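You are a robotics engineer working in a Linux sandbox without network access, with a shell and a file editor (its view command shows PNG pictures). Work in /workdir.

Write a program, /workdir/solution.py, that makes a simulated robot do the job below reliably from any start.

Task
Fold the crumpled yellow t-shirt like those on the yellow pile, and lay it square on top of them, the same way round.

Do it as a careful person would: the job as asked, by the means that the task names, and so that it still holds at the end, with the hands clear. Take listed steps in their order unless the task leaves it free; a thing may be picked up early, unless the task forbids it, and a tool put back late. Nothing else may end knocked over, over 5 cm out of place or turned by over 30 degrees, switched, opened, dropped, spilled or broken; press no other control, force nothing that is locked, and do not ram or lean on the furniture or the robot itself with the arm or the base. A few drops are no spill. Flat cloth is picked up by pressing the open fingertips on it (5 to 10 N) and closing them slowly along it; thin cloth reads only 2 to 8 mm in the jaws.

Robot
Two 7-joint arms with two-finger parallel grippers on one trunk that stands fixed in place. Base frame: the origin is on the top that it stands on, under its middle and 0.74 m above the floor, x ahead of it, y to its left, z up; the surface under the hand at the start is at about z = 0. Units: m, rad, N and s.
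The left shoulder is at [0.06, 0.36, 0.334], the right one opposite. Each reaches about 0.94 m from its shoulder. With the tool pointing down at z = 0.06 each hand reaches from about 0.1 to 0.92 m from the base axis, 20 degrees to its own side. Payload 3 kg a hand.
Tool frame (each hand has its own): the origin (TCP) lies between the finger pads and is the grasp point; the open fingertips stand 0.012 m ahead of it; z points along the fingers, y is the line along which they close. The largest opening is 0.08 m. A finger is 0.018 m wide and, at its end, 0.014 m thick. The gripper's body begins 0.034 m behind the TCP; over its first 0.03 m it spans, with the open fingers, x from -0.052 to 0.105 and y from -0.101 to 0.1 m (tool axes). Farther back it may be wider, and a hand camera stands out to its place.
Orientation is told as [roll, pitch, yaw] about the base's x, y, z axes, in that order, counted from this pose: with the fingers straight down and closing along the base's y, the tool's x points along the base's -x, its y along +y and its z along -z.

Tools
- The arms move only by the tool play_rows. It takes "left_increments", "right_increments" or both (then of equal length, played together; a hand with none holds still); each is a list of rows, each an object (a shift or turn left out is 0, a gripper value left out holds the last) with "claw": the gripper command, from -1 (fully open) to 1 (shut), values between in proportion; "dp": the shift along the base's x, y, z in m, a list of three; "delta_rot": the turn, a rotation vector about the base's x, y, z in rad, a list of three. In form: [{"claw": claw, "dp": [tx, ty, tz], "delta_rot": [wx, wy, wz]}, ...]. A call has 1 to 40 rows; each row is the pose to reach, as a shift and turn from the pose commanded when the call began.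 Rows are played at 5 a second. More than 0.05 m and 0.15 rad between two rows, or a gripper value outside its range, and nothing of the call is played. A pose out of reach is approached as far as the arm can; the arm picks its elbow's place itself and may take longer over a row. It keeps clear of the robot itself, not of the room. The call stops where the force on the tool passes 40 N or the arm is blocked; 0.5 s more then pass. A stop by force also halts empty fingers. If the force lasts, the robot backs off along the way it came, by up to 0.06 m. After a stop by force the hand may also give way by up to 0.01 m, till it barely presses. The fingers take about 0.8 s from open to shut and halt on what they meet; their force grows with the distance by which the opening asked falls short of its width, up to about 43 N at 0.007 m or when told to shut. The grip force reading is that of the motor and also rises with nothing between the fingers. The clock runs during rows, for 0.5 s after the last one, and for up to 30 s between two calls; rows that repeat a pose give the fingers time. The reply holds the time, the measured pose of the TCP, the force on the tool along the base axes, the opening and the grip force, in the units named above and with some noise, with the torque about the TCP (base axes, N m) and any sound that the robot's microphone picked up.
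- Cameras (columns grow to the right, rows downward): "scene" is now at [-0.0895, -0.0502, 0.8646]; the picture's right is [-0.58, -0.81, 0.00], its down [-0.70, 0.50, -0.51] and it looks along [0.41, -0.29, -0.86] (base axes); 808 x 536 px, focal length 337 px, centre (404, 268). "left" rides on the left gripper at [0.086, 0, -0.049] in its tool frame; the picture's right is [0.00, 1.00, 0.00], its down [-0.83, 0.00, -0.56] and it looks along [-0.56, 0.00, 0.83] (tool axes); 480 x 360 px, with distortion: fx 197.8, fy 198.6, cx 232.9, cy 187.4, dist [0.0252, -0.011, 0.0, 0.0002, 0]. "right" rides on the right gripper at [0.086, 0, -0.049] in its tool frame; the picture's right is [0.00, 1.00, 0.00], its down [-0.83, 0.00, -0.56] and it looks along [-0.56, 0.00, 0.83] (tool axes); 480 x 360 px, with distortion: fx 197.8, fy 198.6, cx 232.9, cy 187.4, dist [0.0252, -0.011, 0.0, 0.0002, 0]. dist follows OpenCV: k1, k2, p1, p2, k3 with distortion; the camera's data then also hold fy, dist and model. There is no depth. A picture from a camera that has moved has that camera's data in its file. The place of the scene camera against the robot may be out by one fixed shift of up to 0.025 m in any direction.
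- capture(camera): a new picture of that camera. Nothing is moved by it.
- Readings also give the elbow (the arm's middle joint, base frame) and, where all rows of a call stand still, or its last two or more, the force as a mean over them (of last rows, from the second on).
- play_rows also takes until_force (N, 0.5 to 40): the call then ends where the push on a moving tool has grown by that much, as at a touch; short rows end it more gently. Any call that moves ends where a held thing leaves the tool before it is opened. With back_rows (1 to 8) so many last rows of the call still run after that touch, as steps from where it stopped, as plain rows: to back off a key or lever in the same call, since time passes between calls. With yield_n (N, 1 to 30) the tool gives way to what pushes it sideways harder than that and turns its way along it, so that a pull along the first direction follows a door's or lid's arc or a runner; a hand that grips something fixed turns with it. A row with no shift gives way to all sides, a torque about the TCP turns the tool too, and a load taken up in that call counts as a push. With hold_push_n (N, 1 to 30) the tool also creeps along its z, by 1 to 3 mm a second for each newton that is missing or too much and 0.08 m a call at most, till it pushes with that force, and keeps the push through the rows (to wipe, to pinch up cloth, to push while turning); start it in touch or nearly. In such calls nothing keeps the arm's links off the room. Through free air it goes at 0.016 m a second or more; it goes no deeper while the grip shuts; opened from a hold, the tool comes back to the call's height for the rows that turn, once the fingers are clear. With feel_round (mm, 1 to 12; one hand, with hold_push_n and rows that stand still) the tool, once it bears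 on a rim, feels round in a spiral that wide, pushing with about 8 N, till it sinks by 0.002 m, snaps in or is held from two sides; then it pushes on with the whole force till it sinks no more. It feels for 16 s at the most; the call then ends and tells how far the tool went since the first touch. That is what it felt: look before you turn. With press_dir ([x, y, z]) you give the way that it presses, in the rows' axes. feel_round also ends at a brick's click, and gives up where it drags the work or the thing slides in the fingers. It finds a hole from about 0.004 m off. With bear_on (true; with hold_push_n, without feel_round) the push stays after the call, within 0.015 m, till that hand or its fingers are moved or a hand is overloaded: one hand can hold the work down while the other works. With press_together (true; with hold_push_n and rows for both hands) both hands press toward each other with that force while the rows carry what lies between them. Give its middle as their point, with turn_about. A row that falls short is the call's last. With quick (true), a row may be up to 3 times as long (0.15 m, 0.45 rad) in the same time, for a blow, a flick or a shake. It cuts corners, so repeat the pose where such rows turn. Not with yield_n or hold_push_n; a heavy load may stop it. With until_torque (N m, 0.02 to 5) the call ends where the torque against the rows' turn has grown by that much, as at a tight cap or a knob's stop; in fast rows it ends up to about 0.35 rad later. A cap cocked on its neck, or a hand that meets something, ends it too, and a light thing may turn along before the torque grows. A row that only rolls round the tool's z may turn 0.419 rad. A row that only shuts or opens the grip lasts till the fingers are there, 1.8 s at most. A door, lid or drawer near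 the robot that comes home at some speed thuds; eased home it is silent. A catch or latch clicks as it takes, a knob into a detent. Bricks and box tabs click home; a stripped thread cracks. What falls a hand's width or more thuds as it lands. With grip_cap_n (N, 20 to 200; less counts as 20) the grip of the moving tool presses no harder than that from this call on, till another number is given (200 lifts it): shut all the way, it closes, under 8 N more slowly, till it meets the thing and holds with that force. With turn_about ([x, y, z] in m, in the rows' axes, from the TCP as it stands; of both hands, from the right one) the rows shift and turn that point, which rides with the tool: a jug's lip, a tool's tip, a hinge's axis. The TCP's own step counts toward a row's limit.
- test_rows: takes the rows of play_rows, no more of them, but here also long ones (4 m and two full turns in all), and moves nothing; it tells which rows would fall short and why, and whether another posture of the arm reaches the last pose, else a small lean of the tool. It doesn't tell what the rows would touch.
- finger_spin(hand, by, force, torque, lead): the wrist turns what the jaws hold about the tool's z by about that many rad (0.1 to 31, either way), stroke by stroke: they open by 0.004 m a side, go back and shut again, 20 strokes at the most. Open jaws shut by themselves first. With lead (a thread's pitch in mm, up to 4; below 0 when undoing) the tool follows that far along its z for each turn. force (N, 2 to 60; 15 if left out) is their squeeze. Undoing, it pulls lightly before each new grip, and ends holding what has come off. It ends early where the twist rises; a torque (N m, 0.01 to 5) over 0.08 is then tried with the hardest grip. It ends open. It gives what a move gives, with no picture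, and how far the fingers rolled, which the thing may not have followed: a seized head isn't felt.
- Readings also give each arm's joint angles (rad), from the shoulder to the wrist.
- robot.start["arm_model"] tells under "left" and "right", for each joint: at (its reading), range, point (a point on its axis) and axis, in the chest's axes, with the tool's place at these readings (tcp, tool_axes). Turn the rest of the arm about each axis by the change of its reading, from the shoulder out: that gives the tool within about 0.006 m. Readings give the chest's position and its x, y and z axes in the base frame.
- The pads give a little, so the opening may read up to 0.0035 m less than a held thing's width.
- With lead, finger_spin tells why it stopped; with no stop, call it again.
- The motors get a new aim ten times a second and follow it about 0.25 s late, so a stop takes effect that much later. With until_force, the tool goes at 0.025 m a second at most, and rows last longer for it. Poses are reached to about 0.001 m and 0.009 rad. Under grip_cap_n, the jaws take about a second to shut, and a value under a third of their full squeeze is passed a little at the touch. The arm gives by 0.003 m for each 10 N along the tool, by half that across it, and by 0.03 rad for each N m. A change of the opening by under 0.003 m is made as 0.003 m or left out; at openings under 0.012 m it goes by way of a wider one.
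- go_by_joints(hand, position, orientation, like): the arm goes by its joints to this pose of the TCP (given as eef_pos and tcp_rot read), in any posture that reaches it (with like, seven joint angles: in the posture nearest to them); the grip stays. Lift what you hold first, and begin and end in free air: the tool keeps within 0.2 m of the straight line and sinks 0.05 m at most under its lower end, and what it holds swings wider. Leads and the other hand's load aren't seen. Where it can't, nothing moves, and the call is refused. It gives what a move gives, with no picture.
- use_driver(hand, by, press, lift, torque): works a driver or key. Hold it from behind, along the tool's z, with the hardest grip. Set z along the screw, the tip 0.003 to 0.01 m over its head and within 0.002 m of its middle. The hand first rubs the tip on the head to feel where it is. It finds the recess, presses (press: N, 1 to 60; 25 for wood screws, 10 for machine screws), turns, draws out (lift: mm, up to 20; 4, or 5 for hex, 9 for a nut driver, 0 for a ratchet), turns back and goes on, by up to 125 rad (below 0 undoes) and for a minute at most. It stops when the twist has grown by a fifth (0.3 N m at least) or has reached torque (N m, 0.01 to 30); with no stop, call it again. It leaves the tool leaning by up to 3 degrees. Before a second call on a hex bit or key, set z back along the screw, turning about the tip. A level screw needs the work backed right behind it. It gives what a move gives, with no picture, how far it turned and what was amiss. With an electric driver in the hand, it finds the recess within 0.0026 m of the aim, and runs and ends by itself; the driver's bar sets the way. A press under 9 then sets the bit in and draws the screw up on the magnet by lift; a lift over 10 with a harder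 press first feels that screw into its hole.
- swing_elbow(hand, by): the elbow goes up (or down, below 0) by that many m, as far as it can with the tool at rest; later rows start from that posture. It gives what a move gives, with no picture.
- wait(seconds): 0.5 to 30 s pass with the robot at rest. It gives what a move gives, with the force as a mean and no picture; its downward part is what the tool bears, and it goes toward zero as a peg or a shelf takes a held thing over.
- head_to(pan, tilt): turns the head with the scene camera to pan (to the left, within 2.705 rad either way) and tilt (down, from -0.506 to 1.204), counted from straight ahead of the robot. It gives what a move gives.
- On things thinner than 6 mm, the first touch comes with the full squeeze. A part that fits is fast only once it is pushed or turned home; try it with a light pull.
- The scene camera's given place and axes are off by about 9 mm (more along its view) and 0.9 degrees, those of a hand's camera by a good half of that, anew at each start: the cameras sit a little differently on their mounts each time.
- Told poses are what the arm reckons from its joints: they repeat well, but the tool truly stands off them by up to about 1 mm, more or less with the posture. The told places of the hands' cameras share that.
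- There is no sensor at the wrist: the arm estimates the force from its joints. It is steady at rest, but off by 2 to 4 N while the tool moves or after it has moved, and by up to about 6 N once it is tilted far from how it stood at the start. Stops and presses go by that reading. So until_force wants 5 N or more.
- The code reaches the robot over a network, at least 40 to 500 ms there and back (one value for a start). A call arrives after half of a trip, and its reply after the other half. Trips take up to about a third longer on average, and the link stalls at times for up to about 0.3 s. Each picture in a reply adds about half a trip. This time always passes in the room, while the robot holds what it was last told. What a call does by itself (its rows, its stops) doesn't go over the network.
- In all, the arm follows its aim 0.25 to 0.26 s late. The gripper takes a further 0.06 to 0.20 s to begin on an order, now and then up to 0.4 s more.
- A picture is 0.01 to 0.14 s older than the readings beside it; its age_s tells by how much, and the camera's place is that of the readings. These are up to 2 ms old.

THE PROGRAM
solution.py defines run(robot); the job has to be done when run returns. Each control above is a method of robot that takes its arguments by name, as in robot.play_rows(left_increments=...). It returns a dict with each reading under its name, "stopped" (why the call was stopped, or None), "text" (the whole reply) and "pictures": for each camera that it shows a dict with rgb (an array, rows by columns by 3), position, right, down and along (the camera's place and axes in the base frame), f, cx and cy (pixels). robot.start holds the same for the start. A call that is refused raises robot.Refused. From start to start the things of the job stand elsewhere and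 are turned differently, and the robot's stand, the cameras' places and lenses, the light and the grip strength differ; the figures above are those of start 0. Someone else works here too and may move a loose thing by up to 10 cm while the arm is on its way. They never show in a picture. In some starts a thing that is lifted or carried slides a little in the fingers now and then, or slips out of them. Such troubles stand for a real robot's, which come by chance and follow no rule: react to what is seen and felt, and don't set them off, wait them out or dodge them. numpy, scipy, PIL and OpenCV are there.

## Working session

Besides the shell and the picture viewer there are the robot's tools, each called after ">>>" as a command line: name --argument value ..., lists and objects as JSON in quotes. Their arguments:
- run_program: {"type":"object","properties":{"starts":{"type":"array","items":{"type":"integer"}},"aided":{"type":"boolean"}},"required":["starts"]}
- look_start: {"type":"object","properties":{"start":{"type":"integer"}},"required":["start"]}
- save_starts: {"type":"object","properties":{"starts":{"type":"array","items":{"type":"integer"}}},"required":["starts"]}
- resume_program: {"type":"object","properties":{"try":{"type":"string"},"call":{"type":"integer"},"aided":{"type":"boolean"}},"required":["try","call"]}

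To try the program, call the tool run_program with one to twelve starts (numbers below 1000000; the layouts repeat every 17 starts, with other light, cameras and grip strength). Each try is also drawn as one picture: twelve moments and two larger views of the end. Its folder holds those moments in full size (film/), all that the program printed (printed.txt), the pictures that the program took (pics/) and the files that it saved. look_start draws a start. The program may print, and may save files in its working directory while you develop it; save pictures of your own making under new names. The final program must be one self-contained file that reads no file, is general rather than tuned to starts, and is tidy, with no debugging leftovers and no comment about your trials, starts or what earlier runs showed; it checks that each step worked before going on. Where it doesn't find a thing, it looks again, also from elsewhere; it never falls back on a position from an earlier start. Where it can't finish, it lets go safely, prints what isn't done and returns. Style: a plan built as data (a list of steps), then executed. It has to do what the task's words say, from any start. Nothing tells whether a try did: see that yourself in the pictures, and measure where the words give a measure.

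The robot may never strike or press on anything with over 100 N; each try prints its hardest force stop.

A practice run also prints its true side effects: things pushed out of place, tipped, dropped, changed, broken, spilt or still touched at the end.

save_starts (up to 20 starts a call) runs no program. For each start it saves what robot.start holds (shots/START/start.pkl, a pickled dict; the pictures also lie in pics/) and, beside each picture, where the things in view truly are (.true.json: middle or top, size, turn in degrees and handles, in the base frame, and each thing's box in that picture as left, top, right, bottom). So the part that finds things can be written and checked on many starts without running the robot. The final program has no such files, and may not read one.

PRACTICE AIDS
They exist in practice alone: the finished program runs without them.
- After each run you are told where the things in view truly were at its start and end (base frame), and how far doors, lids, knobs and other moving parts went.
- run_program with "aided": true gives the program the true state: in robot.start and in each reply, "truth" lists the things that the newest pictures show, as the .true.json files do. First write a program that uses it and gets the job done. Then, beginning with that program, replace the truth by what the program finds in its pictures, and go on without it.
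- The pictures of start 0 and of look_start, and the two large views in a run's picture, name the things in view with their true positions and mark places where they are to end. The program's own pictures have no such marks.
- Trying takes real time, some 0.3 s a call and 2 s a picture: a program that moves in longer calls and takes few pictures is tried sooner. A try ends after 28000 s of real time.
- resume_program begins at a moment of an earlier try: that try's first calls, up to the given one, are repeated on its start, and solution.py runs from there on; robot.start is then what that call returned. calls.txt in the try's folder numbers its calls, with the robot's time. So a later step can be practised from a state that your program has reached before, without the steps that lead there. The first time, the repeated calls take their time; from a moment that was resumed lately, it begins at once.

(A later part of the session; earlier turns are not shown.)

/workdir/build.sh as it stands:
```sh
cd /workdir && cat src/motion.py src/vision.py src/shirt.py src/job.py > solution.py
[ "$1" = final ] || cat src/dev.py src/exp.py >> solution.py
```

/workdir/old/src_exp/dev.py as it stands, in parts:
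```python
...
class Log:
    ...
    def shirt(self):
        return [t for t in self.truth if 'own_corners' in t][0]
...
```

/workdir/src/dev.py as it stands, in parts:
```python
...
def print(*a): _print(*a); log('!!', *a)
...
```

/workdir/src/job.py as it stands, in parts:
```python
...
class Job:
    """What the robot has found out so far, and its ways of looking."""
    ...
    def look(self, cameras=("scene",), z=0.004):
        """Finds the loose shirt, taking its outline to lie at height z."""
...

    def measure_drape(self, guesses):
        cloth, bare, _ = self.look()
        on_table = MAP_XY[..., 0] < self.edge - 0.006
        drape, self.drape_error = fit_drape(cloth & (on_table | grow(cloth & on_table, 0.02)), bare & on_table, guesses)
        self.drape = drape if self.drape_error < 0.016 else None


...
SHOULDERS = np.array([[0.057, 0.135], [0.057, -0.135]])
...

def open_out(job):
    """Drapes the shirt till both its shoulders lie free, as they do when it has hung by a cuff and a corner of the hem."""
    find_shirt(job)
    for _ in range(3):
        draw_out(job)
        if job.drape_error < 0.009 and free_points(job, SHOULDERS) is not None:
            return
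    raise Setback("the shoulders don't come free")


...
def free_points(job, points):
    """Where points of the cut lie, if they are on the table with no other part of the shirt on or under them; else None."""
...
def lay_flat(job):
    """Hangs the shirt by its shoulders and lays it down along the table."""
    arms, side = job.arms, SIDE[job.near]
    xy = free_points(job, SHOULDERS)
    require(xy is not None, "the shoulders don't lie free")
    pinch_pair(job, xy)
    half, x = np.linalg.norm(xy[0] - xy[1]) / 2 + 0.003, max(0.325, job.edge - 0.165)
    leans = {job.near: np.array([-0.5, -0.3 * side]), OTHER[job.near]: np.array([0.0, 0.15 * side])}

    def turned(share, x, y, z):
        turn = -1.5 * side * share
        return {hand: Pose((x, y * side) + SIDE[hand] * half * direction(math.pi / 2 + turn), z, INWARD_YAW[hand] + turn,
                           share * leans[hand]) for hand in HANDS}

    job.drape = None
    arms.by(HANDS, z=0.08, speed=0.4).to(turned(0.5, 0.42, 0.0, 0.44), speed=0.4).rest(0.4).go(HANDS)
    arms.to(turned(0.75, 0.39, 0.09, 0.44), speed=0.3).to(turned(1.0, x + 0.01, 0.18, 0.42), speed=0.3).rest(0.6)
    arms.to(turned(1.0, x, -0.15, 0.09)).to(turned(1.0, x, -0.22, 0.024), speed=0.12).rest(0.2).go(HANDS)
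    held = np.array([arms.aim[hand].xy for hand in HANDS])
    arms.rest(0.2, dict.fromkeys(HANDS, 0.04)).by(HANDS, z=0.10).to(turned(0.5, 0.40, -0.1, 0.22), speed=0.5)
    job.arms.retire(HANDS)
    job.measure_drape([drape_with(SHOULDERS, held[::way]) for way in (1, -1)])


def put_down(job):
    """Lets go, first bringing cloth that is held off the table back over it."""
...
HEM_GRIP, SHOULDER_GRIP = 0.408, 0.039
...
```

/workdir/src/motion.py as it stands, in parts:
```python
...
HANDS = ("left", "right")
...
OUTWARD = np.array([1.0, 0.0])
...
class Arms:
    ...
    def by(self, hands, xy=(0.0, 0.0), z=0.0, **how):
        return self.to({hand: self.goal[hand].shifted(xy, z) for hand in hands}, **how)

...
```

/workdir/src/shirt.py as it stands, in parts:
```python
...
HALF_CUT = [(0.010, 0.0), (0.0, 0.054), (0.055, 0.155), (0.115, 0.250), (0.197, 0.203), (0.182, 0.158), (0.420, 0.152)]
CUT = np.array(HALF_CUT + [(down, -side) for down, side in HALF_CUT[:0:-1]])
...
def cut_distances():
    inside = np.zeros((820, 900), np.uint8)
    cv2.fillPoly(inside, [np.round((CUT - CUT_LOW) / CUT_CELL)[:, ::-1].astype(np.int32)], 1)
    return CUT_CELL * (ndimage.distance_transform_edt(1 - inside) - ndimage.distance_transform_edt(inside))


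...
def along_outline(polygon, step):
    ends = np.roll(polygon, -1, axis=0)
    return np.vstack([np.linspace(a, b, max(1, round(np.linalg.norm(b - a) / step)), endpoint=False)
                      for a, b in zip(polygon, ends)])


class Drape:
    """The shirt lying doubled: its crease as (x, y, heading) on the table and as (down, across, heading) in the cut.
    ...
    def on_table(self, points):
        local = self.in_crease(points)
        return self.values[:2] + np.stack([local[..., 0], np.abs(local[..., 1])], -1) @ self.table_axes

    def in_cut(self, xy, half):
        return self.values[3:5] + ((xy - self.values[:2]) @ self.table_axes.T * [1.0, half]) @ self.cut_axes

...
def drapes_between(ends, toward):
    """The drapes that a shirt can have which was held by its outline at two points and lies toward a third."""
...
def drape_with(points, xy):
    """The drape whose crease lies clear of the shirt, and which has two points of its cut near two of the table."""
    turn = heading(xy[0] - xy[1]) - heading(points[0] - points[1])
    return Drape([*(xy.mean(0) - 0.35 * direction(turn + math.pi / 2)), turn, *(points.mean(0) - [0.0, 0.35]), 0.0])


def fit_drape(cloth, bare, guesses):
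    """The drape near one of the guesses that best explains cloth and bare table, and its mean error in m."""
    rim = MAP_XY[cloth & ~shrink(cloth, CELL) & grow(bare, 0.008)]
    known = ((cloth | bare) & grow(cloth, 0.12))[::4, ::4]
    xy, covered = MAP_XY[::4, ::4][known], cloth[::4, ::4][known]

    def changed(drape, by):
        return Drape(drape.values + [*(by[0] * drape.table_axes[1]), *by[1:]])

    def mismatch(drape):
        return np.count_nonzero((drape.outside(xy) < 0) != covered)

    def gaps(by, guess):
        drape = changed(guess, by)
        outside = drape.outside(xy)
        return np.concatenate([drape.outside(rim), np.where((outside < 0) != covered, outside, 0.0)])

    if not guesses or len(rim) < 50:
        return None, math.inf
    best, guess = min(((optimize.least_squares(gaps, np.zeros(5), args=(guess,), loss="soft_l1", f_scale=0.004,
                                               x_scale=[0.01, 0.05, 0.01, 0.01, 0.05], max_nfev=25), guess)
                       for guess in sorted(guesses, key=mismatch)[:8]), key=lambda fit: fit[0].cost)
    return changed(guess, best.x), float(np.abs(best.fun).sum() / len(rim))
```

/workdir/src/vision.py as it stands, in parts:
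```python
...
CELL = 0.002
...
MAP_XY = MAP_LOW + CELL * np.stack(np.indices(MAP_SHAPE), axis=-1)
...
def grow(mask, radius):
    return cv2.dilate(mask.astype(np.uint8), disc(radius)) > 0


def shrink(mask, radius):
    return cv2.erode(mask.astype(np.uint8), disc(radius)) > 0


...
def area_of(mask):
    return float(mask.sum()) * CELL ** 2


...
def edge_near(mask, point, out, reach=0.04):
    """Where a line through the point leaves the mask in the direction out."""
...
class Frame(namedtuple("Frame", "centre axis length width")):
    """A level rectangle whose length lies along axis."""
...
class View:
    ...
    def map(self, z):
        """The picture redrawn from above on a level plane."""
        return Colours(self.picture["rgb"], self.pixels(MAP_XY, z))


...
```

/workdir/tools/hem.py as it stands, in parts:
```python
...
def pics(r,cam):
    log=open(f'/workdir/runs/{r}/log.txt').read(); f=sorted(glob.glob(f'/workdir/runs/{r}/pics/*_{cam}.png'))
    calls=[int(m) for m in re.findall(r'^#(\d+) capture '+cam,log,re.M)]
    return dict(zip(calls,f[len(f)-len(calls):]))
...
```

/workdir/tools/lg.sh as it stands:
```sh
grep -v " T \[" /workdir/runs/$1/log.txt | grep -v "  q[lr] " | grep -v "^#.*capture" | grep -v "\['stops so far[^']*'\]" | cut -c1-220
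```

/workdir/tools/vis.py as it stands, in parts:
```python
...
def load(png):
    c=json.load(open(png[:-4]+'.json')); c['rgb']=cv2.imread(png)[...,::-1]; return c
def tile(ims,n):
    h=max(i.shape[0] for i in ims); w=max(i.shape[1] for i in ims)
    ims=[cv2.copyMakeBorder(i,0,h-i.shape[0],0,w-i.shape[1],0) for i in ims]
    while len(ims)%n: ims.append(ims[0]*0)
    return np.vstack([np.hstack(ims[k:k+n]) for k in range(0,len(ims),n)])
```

```bash
cd /workdir && cat tools/hem.py | head -20; python - <<'E'
import re
s=open('src/shirt.py').read()
s=s.replace('''def fit_drape(cloth, bare, guesses):
    """The drape near one of the guesses that best explains cloth and bare table, and its mean error in m."""''','''def fit_drape(cloth, bare, guesses, flat=False):
    """The drape near one of the guesses that best explains cloth and bare table, and its mean error in m."""''')
s=s.replace('''        return Drape(drape.values + [*(by[0] * drape.table_axes[1]), *by[1:]])
''','''        return Drape(drape.values + [*(by[0] * drape.table_axes[1]), *by[1:], *np.zeros(5 - len(by))])
''')
s=s.replace('''    best, guess = min(((optimize.least_squares(gaps, np.zeros(5), args=(guess,), loss="soft_l1", f_scale=0.004,
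                                               x_scale=[0.01, 0.05, 0.01, 0.01, 0.05], max_nfev=25), guess)''','''    scales = np.array([0.01, 0.05, 0.01] + ([] if flat else [0.01, 0.05]))
    best, guess = min(((optimize.least_squares(gaps, 0.0 * scales, args=(guess,), loss="soft_l1", f_scale=0.004,
                                               x_scale=scales, max_nfev=25), guess)''')
open('src/shirt.py','w').write(s)
s=open('src/job.py').read()
s=s.replace('def measure_drape(self, guesses):','def measure_drape(self, guesses, flat=False):').replace('bare & on_table, guesses)','bare & on_table, guesses, flat)')
s=s.replace('for way in (1, -1)])\n\n\ndef put_down','for way in (1, -1)], flat=True)\n\n\ndef put_down')
open('src/job.py','w').write(s)
E
grep -n "flat=\|, flat" src/*.py
cat > tools/states.py <<'E'
# collects the flat and folded states of runs -> /workdir/states.pkl
import sys; sys.path.insert(0,'/workdir/tools')
from hem import *
for f in ('shirt','job'): exec(open(f'/workdir/src/{f}.py').read(),globals())
def offline(run,pk):
    class R: start={h+k:v for h in HANDS for k,v in (('_tcp_rot',[0,0,0]),('_eef_pos',[0,0,0]))}
    job=Job(R); plain,t,d,job.arms.table_edge=pickle.load(open(pk,'rb')); job.__dict__.update(plain); job.pile=Frame(*t['pile']); return job
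if __name__=='__main__':
  out=[]
  for r in sys.argv[1:]:
    log=open(f'/workdir/runs/{r}/log.txt').read(); S=pics(r,'scene')
    for m in re.finditer(r'== (lay_flat|fold_first_side) after call (\d+).*?(?===)',log,re.S):
        job=offline(r,f'/workdir/runs/{r}/job_{int(m.group(2)):03d}_{m.group(1)}.pkl'); t=m.group(0)
        for k,c in enumerate(re.finditer(r'#(\d+) capture scene[^\n]*\n  > e',t)):
            pic=load(S[int(c.group(1))]); job.picture=lambda cam:pic; cloth,bare,pr=job.look()
            H=[(h,np.array([float(x),float(y)])) for h,x,y,z in re.findall(r'^      ([lr]) \[(.*?), (.*?), (.*?)\]',t[:c.start()],re.M) if float(z)<0.03][-2:]
            on=MAP_XY[...,0]<job.edge-0.006
            out.append(dict(run=r,call=int(c.group(1)),step=m.group(1),k=k,cloth=cloth&(on|grow(cloth&on,0.02)),full=cloth,bare=bare&on,ends=np.array([p for _,p in H]),edge=job.edge,png=S[int(c.group(1))],mounts=job.mounts,printed=area_of(pr)))
            print(r,out[-1]['call'],m.group(1),k,out[-1]['ends'].round(3).tolist())
  pickle.dump(out,open('/workdir/states.pkl','wb'))
E
python tools/states.py $(cd runs; ls -d 044_*)
```

```text
import sys,re,glob,cv2,pickle,numpy as np; sys.path.insert(0,'/workdir/tools')
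from vis import *
from zoom import top
def pics(r,cam):
    log=open(f'/workdir/runs/{r}/log.txt').read(); f=sorted(glob.glob(f'/workdir/runs/{r}/pics/*_{cam}.png'))
    calls=[int(m) for m in re.findall(r'^#(\d+) capture '+cam,log,re.M)]
    return dict(zip(calls,f[len(f)-len(calls):]))
if __name__=='__main__':
  ims=[]
  for r in sys.argv[1:]:
    log=open(f'/workdir/runs/{r}/log.txt').read(); mounts=pickle.load(open(f'/workdir/runs/{r}/mounts.pkl','rb')); S=pics(r,'scene'); L=pics(r,'left')
    for m in re.finditer(r'== fold_hem after call (\d+).*?(?===)',log,re.S):
        n=int(m.group(1)); t=m.group(0)
        w=re.findall(r'^      ([lr]) \[(.*?), (.*?), (.*?)\] .* F\[.*, (.*)\] w(\S+) g',t,re.M)
        print(r,n,[(h,z,F,wd) for h,x,y,z,F,wd in w if float(z)<0.03 or 0.15<float(z)<0.2 and float(wd)<0.02][:8])
        before=max(c for c in S if c<=n); after=[c for c in S if c>n+4]
        a=top(S[before],mounts,0.005,(0.16,0.44),(-0.26,0.26),0.001); h=cv2.imread(L[min(c for c in L if c>n)])[:,60:420]; h=cv2.resize(h,(a.shape[0],a.shape[0]))
        b=top(S[after[0]],mounts,0.01,(0.16,0.44),(-0.26,0.06),0.001) if after else np.zeros((a.shape[0],320,3),np.uint8)
        ims.append(np.hstack([a,h,b[:a.shape[0],:320]]))
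  cv2.imwrite('/workdir/pics/o.png',tile(ims,1))
src/job.py:82:    def measure_drape(self, guesses, flat=False):
src/job.py:85:        drape, self.drape_error = fit_drape(cloth & (on_table | grow(cloth & on_table, 0.02)), bare & on_table, guesses, flat)
src/job.py:373:    job.measure_drape([drape_with(SHOULDERS, held[::way]) for way in (1, -1)], flat=True)
src/shirt.py:73:def fit_drape(cloth, bare, guesses, flat=False):Traceback (most recent call last):
  File "/workdir/tools/states.py", line 4, in <module>
    for f in ('shirt','job'): exec(open(f'/workdir/src/{f}.py').read(),globals())
                              ~~~~^^^^^^^^^^^^^^^^^^^^^^^^^^^^^^^^^^^^^^^^^^^^^^^
  File "<string>", line 17, in <module>
  File "<string>", line 14, in cut_distances
NameError: name 'ndimage' is not defined
```

```bash
cd /workdir && sed -i "s/for f in ('shirt','job')/for f in ('motion','vision','shirt','job')/" tools/states.py && python tools/states.py $(cd runs; ls -d 044_*) && cat > tools/t_states.py <<'E'
import sys; sys.path.insert(0,'/workdir/tools')
from states import *
S=pickle.load(open('/workdir/states.pkl','rb')); ims=[]; fits=[]
for s in S:
    flat=s['step']=='lay_flat'; e=s['ends']
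    d,err=fit_drape(s['cloth'],s['bare'],[drape_with(SHOULDERS,e[::w]) for w in (1,-1)] if flat else drapes_between(e,e[0]+OUTWARD),flat)
    fits.append(d.values); txt=f"{s['run'][9:]}#{s['call']} {s['k']} e{err:.4f}"
    if not flat:
        start,along=d.values[3:5],d.cut_axes[0]; ends=np.array([start+along*(dn-start[0])/along[0] for dn in (HEM_GRIP,SHOULDER_GRIP)])
        out=d.table_axes[1]; side=-np.sign(d.values[4]); W=[]
        for dn in (0.39,0.30,0.22):
            far=edge_near(s['full'],d.on_table(np.array([dn,side*0.155])),out); W.append((far-edge_near(s['full'],far-0.246*out,-out))@out)
        txt+=f" {(ends[:,1]*np.sign(start[1])).round(3)} W {np.round(W,3)} pr {s['printed']:.4f}"
    print(txt)
    xr,yr=(0.06,0.62),(-0.32,0.28); res=0.0016
    im=top(s['png'],s['mounts'],0.004,xr,yr,res); P=d.on_table(along_outline(CUT,0.01))
    cv2.polylines(im,[np.round(np.column_stack([(yr[1]-P[:,1])/res,(xr[1]-P[:,0])/res])).astype(np.int32)],True,(0,0,255),1); cv2.putText(im,txt[:22],(40,28),0,.5,(0,0,0)); ims.append(im)
pickle.dump(fits,open('/workdir/fits.pkl','wb'))
cv2.imwrite('/workdir/pics/o.png',tile([i for i,s in zip(ims,S) if s['step']=='lay_flat'],5)); cv2.imwrite('/workdir/pics/o2.png',tile([i for i,s in zip(ims,S) if s['step']!='lay_flat'],5))
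E
python tools/t_states.py
```

```text
044_start34 60 lay_flat 0 [[0.462, -0.209], [0.187, -0.231]]
044_start34 124 lay_flat 0 [[0.462, -0.21], [0.187, -0.23]]
044_start34 168 lay_flat 0 [[0.463, -0.21], [0.187, -0.23]]
044_start34 210 lay_flat 0 [[0.462, -0.21], [0.187, -0.23]]
044_start34 254 lay_flat 0 [[0.463, -0.21], [0.187, -0.23]]
044_start35 77 lay_flat 0 [[0.476, -0.21], [0.201, -0.23]]
044_start35 86 fold_first_side 0 [[0.203, 0.189], [0.204, -0.189]]
044_start35 96 fold_first_side 1 [[0.204, 0.195], [0.205, -0.195]]
044_start36 64 lay_flat 0 [[0.477, -0.21], [0.202, -0.23]]
044_start36 73 fold_first_side 0 [[0.204, 0.192], [0.204, -0.193]]
044_start36 83 fold_first_side 1 [[0.203, 0.195], [0.204, -0.195]]
044_start36 219 lay_flat 0 [[0.477, -0.21], [0.202, -0.23]]
044_start36 229 fold_first_side 0 [[0.205, 0.191], [0.204, -0.192]]
044_start38 55 lay_flat 0 [[0.474, -0.21], [0.199, -0.23]]
044_start38 65 fold_first_side 0 [[0.202, 0.192], [0.202, -0.192]]
044_start38 75 fold_first_side 1 [[0.202, 0.195], [0.202, -0.195]]
044_start38 84 fold_first_side 2 [[0.202, 0.198], [0.201, -0.198]]
044_start38 127 lay_flat 0 [[0.474, -0.21], [0.199, -0.23]]
044_start38 136 fold_first_side 0 [[0.202, 0.192], [0.202, -0.192]]
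044_start38 264 lay_flat 0 [[0.475, -0.21], [0.199, -0.23]]
044_start38 274 fold_first_side 0 [[0.202, 0.19], [0.202, -0.19]]
044_start38 283 fold_first_side 1 [[0.202, 0.193], [0.202, -0.194]]
044_start42 145 lay_flat 0 [[0.474, -0.21], [0.199, -0.23]]
044_start42 188 lay_flat 0 [[0.474, -0.211], [0.199, -0.23]]
044_start49 55 lay_flat 0 [[0.476, -0.21], [0.201, -0.231]]
044_start49 64 fold_first_side 0 [[0.204, 0.192], [0.204, -0.193]]
044_start49 74 fold_first_side 1 [[0.204, 0.195], [0.204, -0.196]]
34#60 0 e0.0088
34#124 0 e0.0057
34#168 0 e0.0073
34#210 0 e0.0056
34#254 0 e0.0068
35#77 0 e0.0071
35#86 0 e0.0041 [0.086 0.094] W [0.24  0.244 0.248] pr 0.0026
35#96 1 e0.0051 [0.102 0.09 ] W [0.256 0.254 0.252] pr 0.0000
36#64 0 e0.0055
36#73 0 e0.0051 [0.088 0.099] W [0.233 0.25  0.254] pr 0.0036
36#83 1 e0.0058 [0.099 0.088] W [0.252 0.251 0.252] pr 0.0000
36#219 0 e0.0062
36#229 0 e0.0054 [0.082 0.096] W [0.236 0.242 0.247] pr 0.0000
38#55 0 e0.0062
38#65 0 e0.0049 [0.089 0.093] W [0.239 0.246 0.25 ] pr 0.0030
38#75 1 e0.0065 [0.115 0.088] W [0.256 0.258 0.254] pr 0.0000
38#84 2 e0.0056 [0.105 0.093] W [0.256 0.256 0.254] pr 0.0023
38#127 0 e0.0064
38#136 0 e0.0050 [0.088 0.104] W [0.242 0.247 0.252] pr 0.0000
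38#264 0 e0.0072
38#274 0 e0.0041 [0.086 0.107] W [0.235 0.248 0.256] pr 0.0046
38#283 1 e0.0060 [0.103 0.087] W [0.252 0.255 0.25 ] pr 0.0000
42#145 0 e0.0071
42#188 0 e0.0059
49#55 0 e0.0075
49#64 0 e0.0048 [0.087 0.09 ] W [0.242 0.244 0.248] pr 0.0032
49#74 1 e0.0058 [0.106 0.084] W [0.258 0.254 0.252] pr 0.0000
```

View /workdir/pics/o.png

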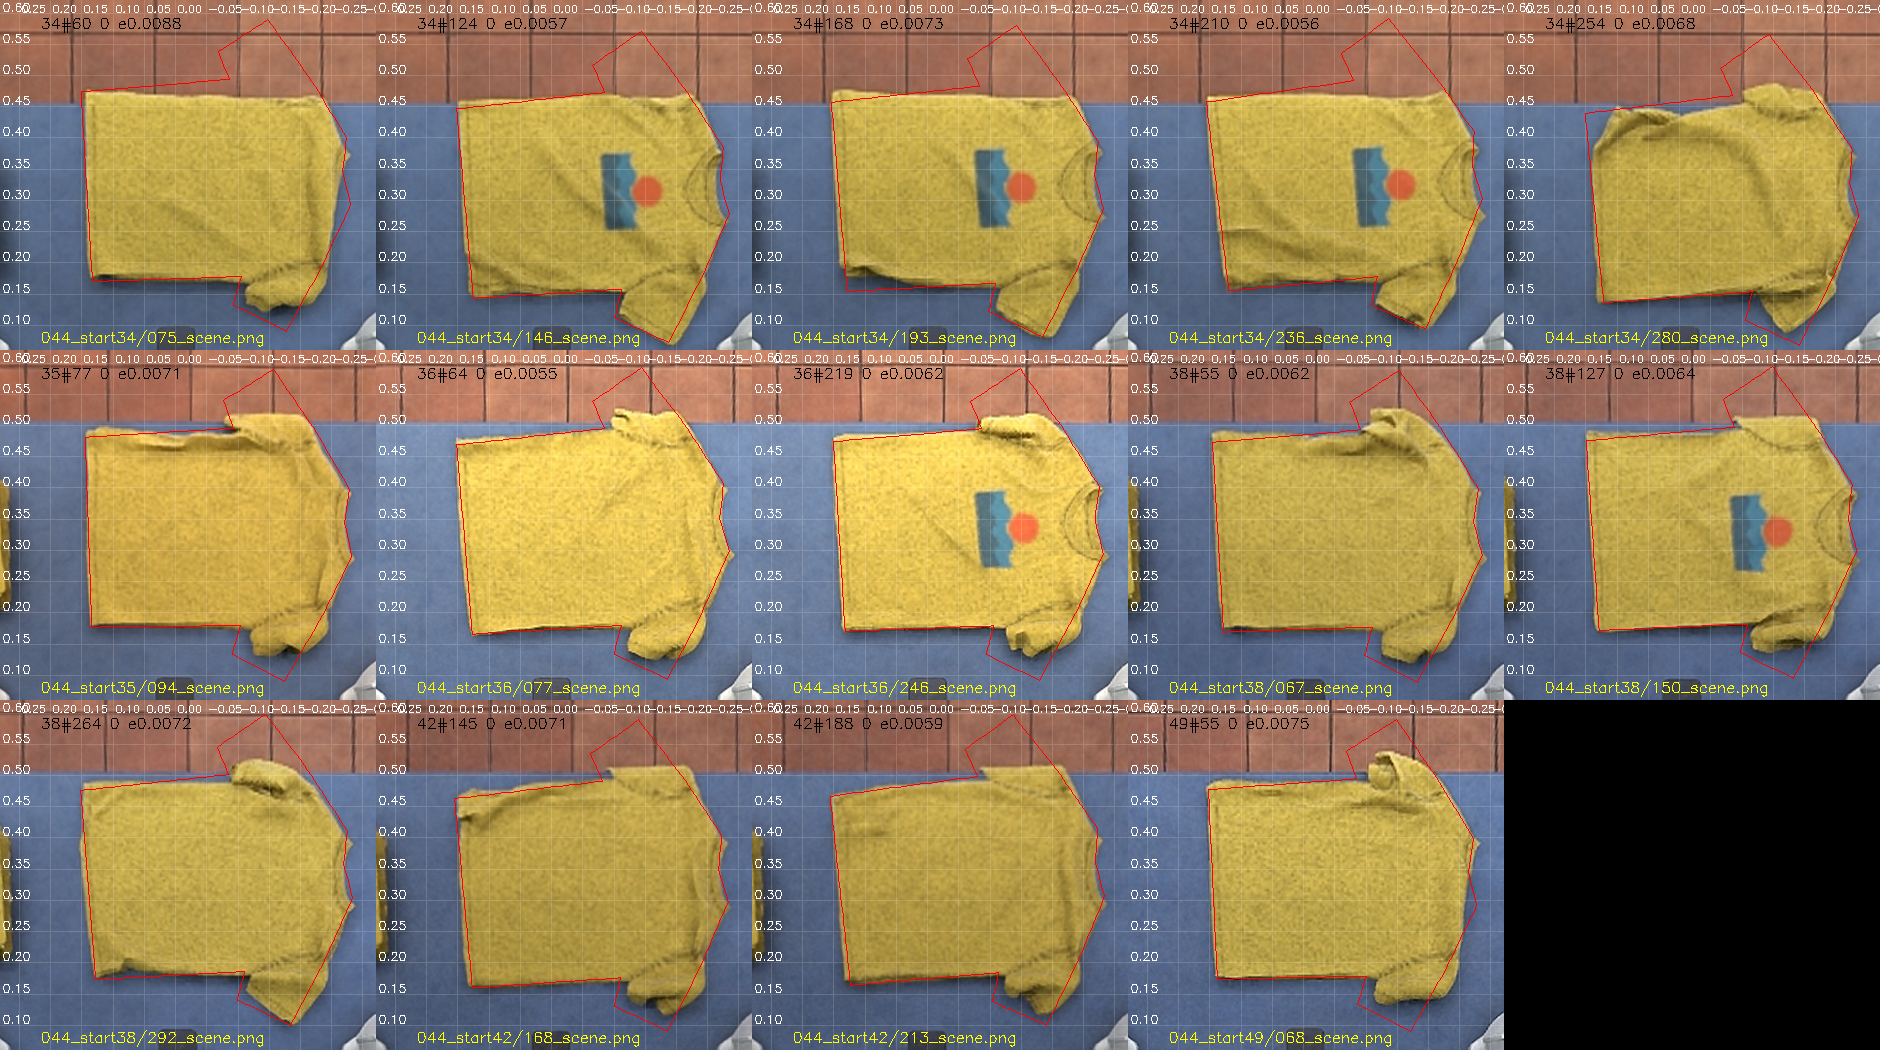

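View /workdir/pics/o2.png

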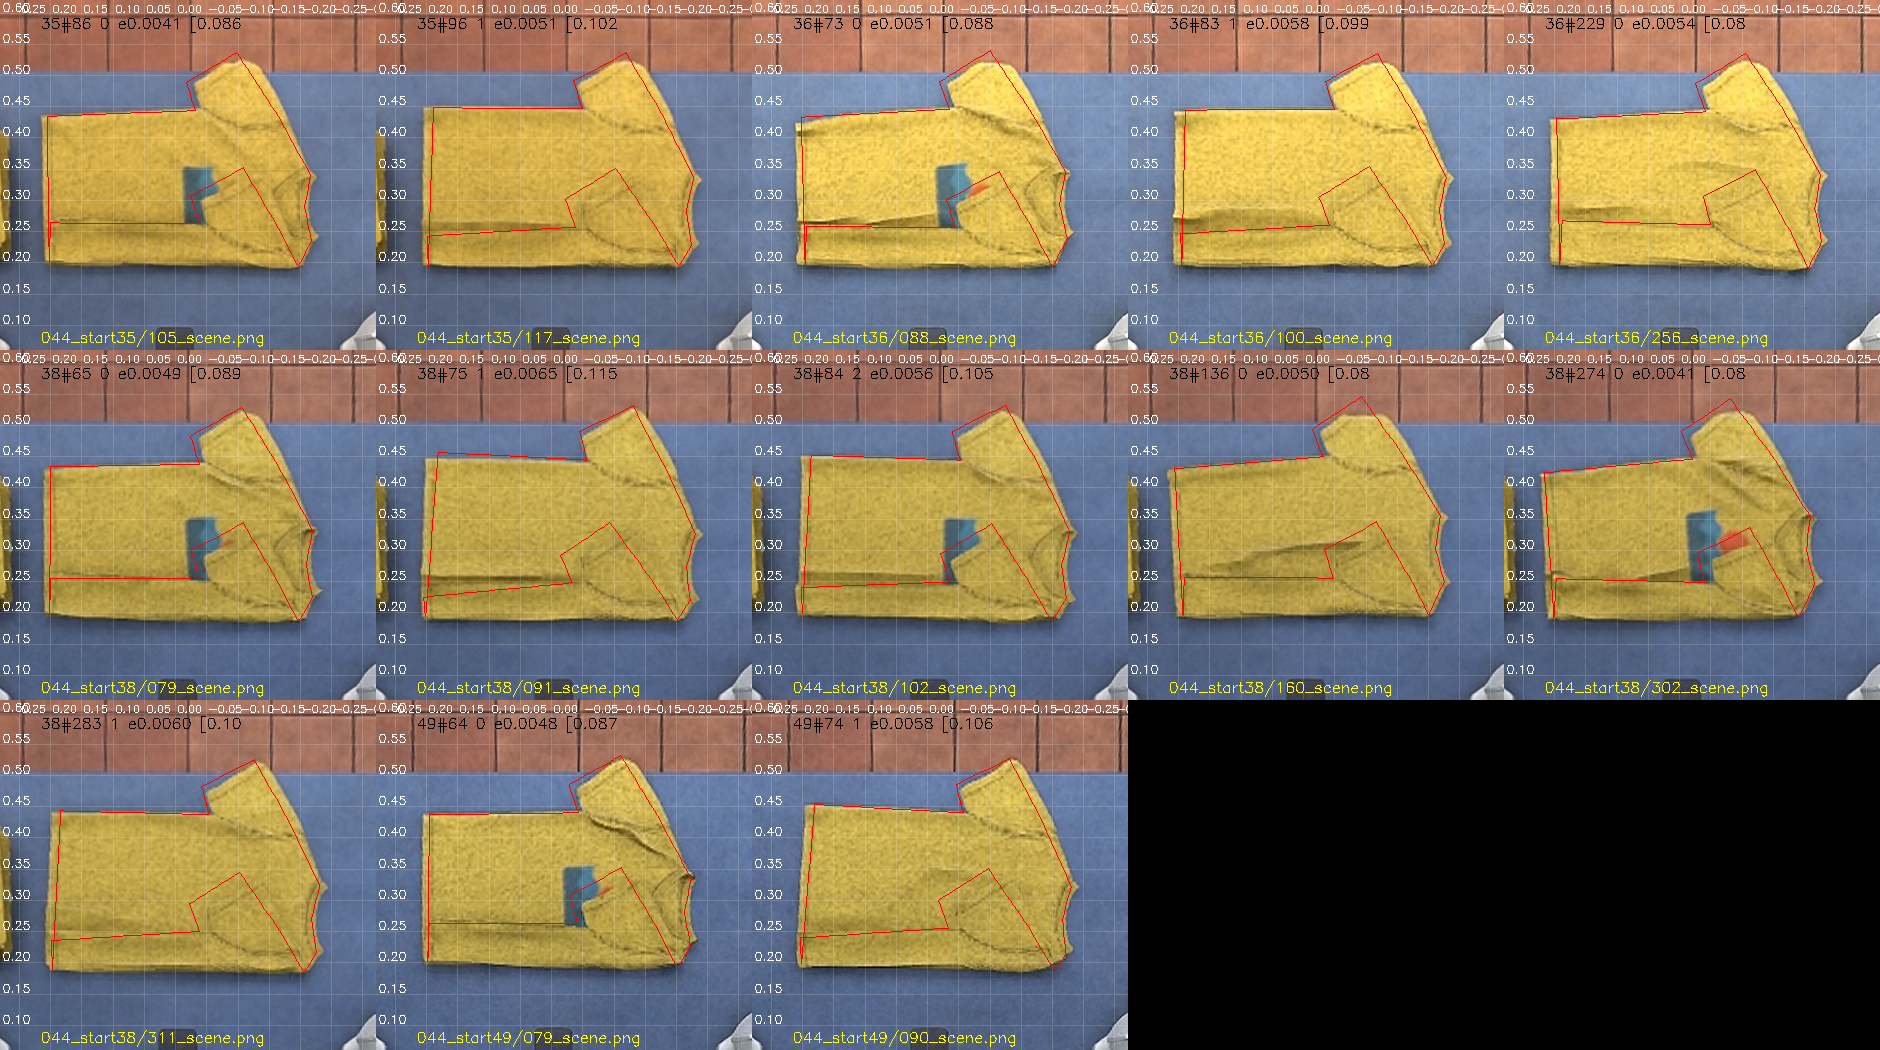

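```bash
cd /workdir && cat > tools/t_cut.py <<'E'
import sys; sys.path.insert(0,'/workdir/tools')
import states; from states import *
S=[s for s in pickle.load(open('/workdir/states.pkl','rb'))]; F=pickle.load(open('/workdir/fits.pkl','rb'))
use=[(s,f) for s,f in zip(S,F) if s['step']!='lay_flat' and s['k']>0 or s['step']=='lay_flat' and (s['run'][-2:],s['call']) in (('34',124),('34',168),('36',64),('36',219),('38',127),('42',188))]
def poly(h): h=[(h[0],0.0),(0.0,h[1])]+[tuple(p) for p in np.reshape(h[2:],(-1,2))]; return np.array(h+[(d,-s) for d,s in h[:0:-1]])
def sd(P,X):
    A=P; B=np.roll(P,-1,0); d=B-A; t=np.clip(((X[:,None]-A)*d).sum(-1)/(d*d).sum(-1),0,1); D=np.linalg.norm(X[:,None]-A-t[...,None]*d,axis=-1).min(1)
    c=((A[:,1]>X[:,None,1])!=(B[:,1]>X[:,None,1]))&(X[:,None,0]<A[:,0]+(X[:,None,1]-A[:,1])*d[:,0]/(d[:,1]+1e-12)); return np.where(c.sum(1)%2,-D,D)
rims=[]
for s,f in use:
    r=MAP_XY[s['cloth']&~shrink(s['cloth'],CELL)&grow(s['bare'],0.008)][::3]
    if s['step']=='lay_flat': c=Drape(f).in_cut(r,1.0); r=r[(c[:,0]>0.22)|(np.abs(c[:,1])<0.11)]
    rims.append(r)
def drape(i,b): d=Drape(use[i][1]); b=b*([1,1,1,0,0] if use[i][0]['step']=='lay_flat' else 1); return Drape(d.values+[*(b[0]*d.table_axes[1]),*b[1:]])
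def res(v):
    P=poly(v[:12]); o=[]
    for i,r in enumerate(rims):
        b=v[12+5*i:17+5*i]; d=drape(i,b); o.append(np.maximum(np.minimum(sd(P,d.in_cut(r,1.0)),sd(P,d.in_cut(r,-1.0))),(d.values[:2]-r)@d.table_axes[1])+CELL/2); o.append(b*0.01)
    o.append(0.03*(v[:12]-v0[:12])); return np.concatenate(o)
v0=np.concatenate([[0.010,0.054,0.055,0.155,0.115,0.25,0.197,0.203,0.182,0.158,0.42,0.152],np.zeros(5*len(use))])
r=optimize.least_squares(res,v0,loss='soft_l1',f_scale=0.002,max_nfev=25); v=r.x
print(np.abs(res(v0)).mean(),np.abs(r.fun).mean()); print(poly(v[:12])[:7].round(4))
im=np.zeros((1000,700,3),np.uint8); T=lambda p:np.round(np.column_stack([np.abs(p[:,1])*2000+20,p[:,0]*2000+40])).astype(np.int32)
for i,r in enumerate(rims):
    d=drape(i,v[12+5*i:17+5*i]); c=d.in_cut(r,-np.sign(d.values[4]) if use[i][0]['step']!='lay_flat' else 1.0)
    for p in T(c): cv2.circle(im,tuple(map(int,p)),1,(0,255,0) if use[i][0]['step']=='lay_flat' else (255,255,0),-1)
    if use[i][0]['step']!='lay_flat':
        start,along=d.values[3:5],d.cut_axes[0]; print(use[i][0]['run'],np.abs([(start+along*(dn-start[0])/along[0])[1] for dn in (0.42,0.04)]).round(3))
cv2.polylines(im,[T(poly(v[:12])[:7])],False,(0,0,255),1); cv2.polylines(im,[T(poly(v0[:12])[:7])],False,(128,128,128),1); cv2.imwrite('/workdir/pics/o.png',im)
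E
time python tools/t_cut.py
```

```text
0.004431085212539615 0.002312979988063954
[[0.0169 0.    ]
 [0.     0.0462]
 [0.046  0.1649]
 [0.096  0.2443]
 [0.1881 0.1946]
 [0.1774 0.1582]
 [0.4318 0.155 ]]
044_start35 [0.1   0.094]
044_start36 [0.096 0.094]
044_start38 [0.104 0.093]
044_start38 [0.1   0.096]
044_start38 [0.101 0.09 ]
044_start49 [0.103 0.09 ]
real	0m6.326s
user	0m8.388s
sys	0m0.060s
```

View /workdir/pics/o.png

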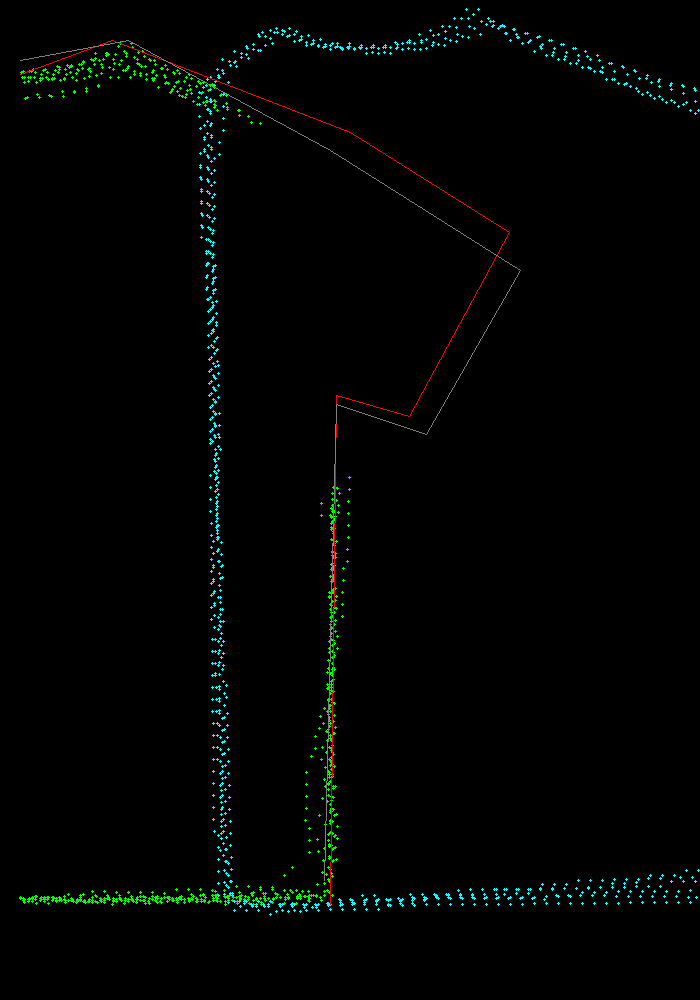

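```bash
cd /workdir && sed -i "s/(lay_flat|fold_first_side) after/(open_out|lay_flat|fold_first_side) after/; s#'/workdir/states.pkl','wb'#'/workdir/states_all.pkl','wb'#" tools/states.py && python tools/states.py $(cd runs; ls -d 044_*) > /dev/null && cat > tools/t_cmp.py <<'E'
import sys; sys.path.insert(0,'/workdir/tools')
import states; from states import *
S=pickle.load(open('/workdir/states_all.pkl','rb'))
def setcut(h):
    states.CUT=np.array(h+[(d,-s) for d,s in h[:0:-1]]); states.CUT_DISTANCE=states.cut_distances()
old=list(HALF_CUT); new=[(0.014,0.0),(0.0,0.049),(0.046,0.163),(0.099,0.246),(0.189,0.197),(0.178,0.158),(0.430,0.156)]
for s in S:
    flat=s['step']=='lay_flat'; e=s['ends']; t=f"{s['run'][9:]}#{s['call']:3d} {s['step'][:8]} {s['k']}"
    for h in (old,new):
        setcut(h); d,err=fit_drape(s['cloth'],s['bare'],[drape_with(SHOULDERS,e[::w]) for w in (1,-1)] if flat else drapes_between(e,e[0]+OUTWARD),flat)
        class J: drape=d; edge=s['edge']
        t+=f"  e{err:.4f}"
        if s['step']=='open_out': t+=' free' if free_points(J,SHOULDERS) is not None else ' ----'
        if s['step']=='fold_first_side':
            start,along=d.values[3:5],d.cut_axes[0]; t+=str(np.abs([(start+along*(dn-start[0])/along[0])[1] for dn in (0.42,0.04)]).round(3))
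    print(t)
E
python tools/t_cmp.py
```

```text
34# 36 open_out 0  e0.0129 ----  e0.0165 ----
34# 51 open_out 1  e0.0096 ----  e0.0112 ----
34# 60 lay_flat 0  e0.0088  e0.0098
34# 80 open_out 0  e0.0158 ----  e0.0197 ----
34#101 open_out 0  e0.0043 ----  e0.0029 ----
34#115 open_out 1  e0.0159 ----  e0.0145 ----
34#124 lay_flat 0  e0.0057  e0.0059
34#146 open_out 0  e0.0066 ----  e0.0114 ----
34#160 open_out 1  e0.0123 ----  e0.0135 ----
34#168 lay_flat 0  e0.0073  e0.0063
34#187 open_out 0  e0.0124 ----  e0.0104 ----
34#201 open_out 1  e0.0146 ----  e0.0133 ----
34#210 lay_flat 0  e0.0056  e0.0043
34#232 open_out 0  e0.0138 ----  e0.0139 ----
34#246 open_out 1  e0.0173 ----  e0.0181 ----
34#254 lay_flat 0  e0.0068  e0.0084
35# 52 open_out 0  e0.0153 ----  e0.0185 ----
35# 68 open_out 1  e0.0832 ----  e0.0255 free
35# 77 lay_flat 0  e0.0071  e0.0088
35# 86 fold_fir 0  e0.0041[0.085 0.094]  e0.0017[0.081 0.094]
35# 96 fold_fir 1  e0.0051[0.103 0.09 ]  e0.0016[0.097 0.091]
36# 39 open_out 0  e0.0056 ----  e0.0080 ----
36# 55 open_out 1  e0.0032 free  e0.0025 free
36# 64 lay_flat 0  e0.0055  e0.0046
36# 73 fold_fir 0  e0.0051[0.088 0.099]  e0.0024[0.083 0.099]
36# 83 fold_fir 1  e0.0058[0.099 0.088]  e0.0022[0.094 0.09 ]
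36#178 open_out 0  e0.0124 ----  e0.0167 ----
36#194 open_out 1  e0.0096 ----  e0.0126 ----
36#210 open_out 2  e0.0117 ----  e0.0756 ----
36#219 lay_flat 0  e0.0062  e0.0061
36#229 fold_fir 0  e0.0054[0.081 0.096]  e0.0023[0.078 0.094]
38# 32 open_out 0  e0.0044 ----  e0.0066 ----
38# 46 open_out 1  e0.0198 ----  e0.0118 ----
38# 55 lay_flat 0  e0.0062  e0.0069
38# 65 fold_fir 0  e0.0049[0.089 0.093]  e0.0017[0.083 0.093]
38# 75 fold_fir 1  e0.0065[0.116 0.088]  e0.0024[0.102 0.09 ]
38# 84 fold_fir 2  e0.0056[0.106 0.093]  e0.0018[0.098 0.092]
38#103 open_out 0  e0.0070 ----  e0.0067 ----
38#119 open_out 1  e0.0143 ----  e0.0146 ----
38#127 lay_flat 0  e0.0064  e0.0068
38#136 fold_fir 0  e0.0050[0.087 0.103]  e0.0016[0.084 0.101]
38#255 open_out 0  e0.0071 free  e0.0072 free
38#264 lay_flat 0  e0.0072  e0.0060
38#274 fold_fir 0  e0.0041[0.085 0.107]  e0.0022[0.082 0.103]
38#283 fold_fir 1  e0.0060[0.104 0.087]  e0.0020[0.098 0.087]
42# 32 open_out 0  e0.0048 ----  e0.0064 ----
42# 48 open_out 1  e0.0066 ----  e0.0095 ----
42# 64 open_out 2  e0.0116 ----  e0.0117 ----
42# 84 open_out 0  e0.0055 ----  e0.0076 ----
42# 99 open_out 1  e0.0042 ----  e0.0025 ----
42#114 open_out 2  e0.0043 ----  e0.0043 free
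42#137 open_out 0  e0.0214 ----  e0.0211 ----
42#145 lay_flat 0  e0.0071  e0.0064
42#164 open_out 0  e0.0084 ----  e0.0106 ----
42#179 open_out 1  e0.0201 free  e0.0304 ----
42#188 lay_flat 0  e0.0059  e0.0063
42#210 open_out 0  e0.0061 ----  e0.0075 ----
42#226 open_out 1  e0.0639 ----  e0.0739 ----
42#241 open_out 2  e0.0215 ----  e0.0253 ----
49# 31 open_out 0  e0.0049 ----  e0.0082 ----
49# 47 open_out 1  e0.0104 ----  e0.0034 free
49# 55 lay_flat 0  e0.0075  e0.0071
49# 64 fold_fir 0  e0.0048[0.087 0.09 ]  e0.0018[0.082 0.091]
49# 74 fold_fir 1  e0.0058[0.107 0.084]  e0.0019[0.101 0.086]
```

```bash
cd /workdir && sed -i "s/if float(z)<0.03\]\[-2:\]/if float(z)<0.05][-2:]/" tools/states.py && python tools/states.py $(cd runs; ls -d 044_*) | grep open_out | head -12 && python tools/t_cmp.py | grep open_out
```

```text
044_start34 36 open_out 0 [[0.152, 0.202], [0.152, -0.202]]
044_start34 51 open_out 1 [[0.29, 0.104], [0.291, 0.102]]
044_start34 80 open_out 0 [[0.151, 0.21], [0.152, -0.21]]
044_start34 101 open_out 0 [[0.366, 0.087], [0.366, 0.087]]
044_start34 115 open_out 1 [[0.152, 0.227], [0.153, -0.227]]
044_start34 146 open_out 0 [[0.152, 0.196], [0.152, -0.196]]
044_start34 160 open_out 1 [[0.28, 0.099], [0.281, 0.098]]
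044_start34 187 open_out 0 [[0.152, 0.202], [0.152, -0.202]]
044_start34 201 open_out 1 [[0.317, 0.094], [0.317, 0.093]]
044_start34 232 open_out 0 [[0.152, 0.195], [0.151, -0.195]]
044_start34 246 open_out 1 [[0.152, 0.204], [0.152, -0.204]]
044_start35 52 open_out 0 [[0.204, 0.206], [0.205, -0.206]]
34# 36 open_out 0  e0.0124 ----  e0.0125 ----
34# 51 open_out 1  e0.0096 ----  e0.0112 ----
34# 80 open_out 0  e0.0176 ----  e0.0175 ----
34#101 open_out 0  e0.0043 ----  e0.0029 ----
34#115 open_out 1  e0.0046 free  e0.0041 free
34#146 open_out 0  e0.0066 ----  e0.0071 ----
34#160 open_out 1  e0.0123 ----  e0.0135 ----
34#187 open_out 0  e0.0074 ----  e0.0104 ----
34#201 open_out 1  e0.0146 ----  e0.0133 ----
34#232 open_out 0  e0.0076 ----  e0.0084 ----
34#246 open_out 1  e0.0078 free  e0.0084 free
35# 52 open_out 0  e0.0153 ----  e0.0185 ----
35# 68 open_out 1  e0.0025 free  e0.0032 free
36# 39 open_out 0  e0.0056 ----  e0.0080 ----
36# 55 open_out 1  e0.0032 free  e0.0025 free
36#178 open_out 0  e0.0124 ----  e0.0167 ----
36#194 open_out 1  e0.0096 ----  e0.0126 ----
36#210 open_out 2  e0.0032 free  e0.0019 free
38# 32 open_out 0  e0.0044 ----  e0.0066 ----
38# 46 open_out 1  e0.0025 free  e0.0017 free
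38#103 open_out 0  e0.0070 ----  e0.0067 ----
38#119 open_out 1  e0.0057 free  e0.0049 free
38#255 open_out 0  e0.0071 free  e0.0072 free
42# 32 open_out 0  e0.0048 ----  e0.0064 ----
42# 48 open_out 1  e0.0066 ----  e0.0095 ----
42# 64 open_out 2  e0.0116 ----  e0.0117 ----
42# 84 open_out 0  e0.0055 ----  e0.0076 ----
42# 99 open_out 1  e0.0042 ----  e0.0025 ----
42#114 open_out 2  e0.0043 ----  e0.0043 free
42#137 open_out 0  e0.0026 free  e0.0020 free
42#164 open_out 0  e0.0084 ----  e0.0106 ----
42#179 open_out 1  e0.0029 free  e0.0021 free
42#210 open_out 0  e0.0061 ----  e0.0075 ----
42#226 open_out 1  e0.0639 ----  e0.0739 ----
42#241 open_out 2  e0.0215 ----  e0.0253 ----
49# 31 open_out 0  e0.0049 ----  e0.0082 ----
49# 47 open_out 1  e0.0028 free  e0.0034 free
```

```bash
cd /workdir && sh tools/lg.sh 044_start34 | sed -n '/^#44 /,/^#59 /p'
```

```text
(no output)
```

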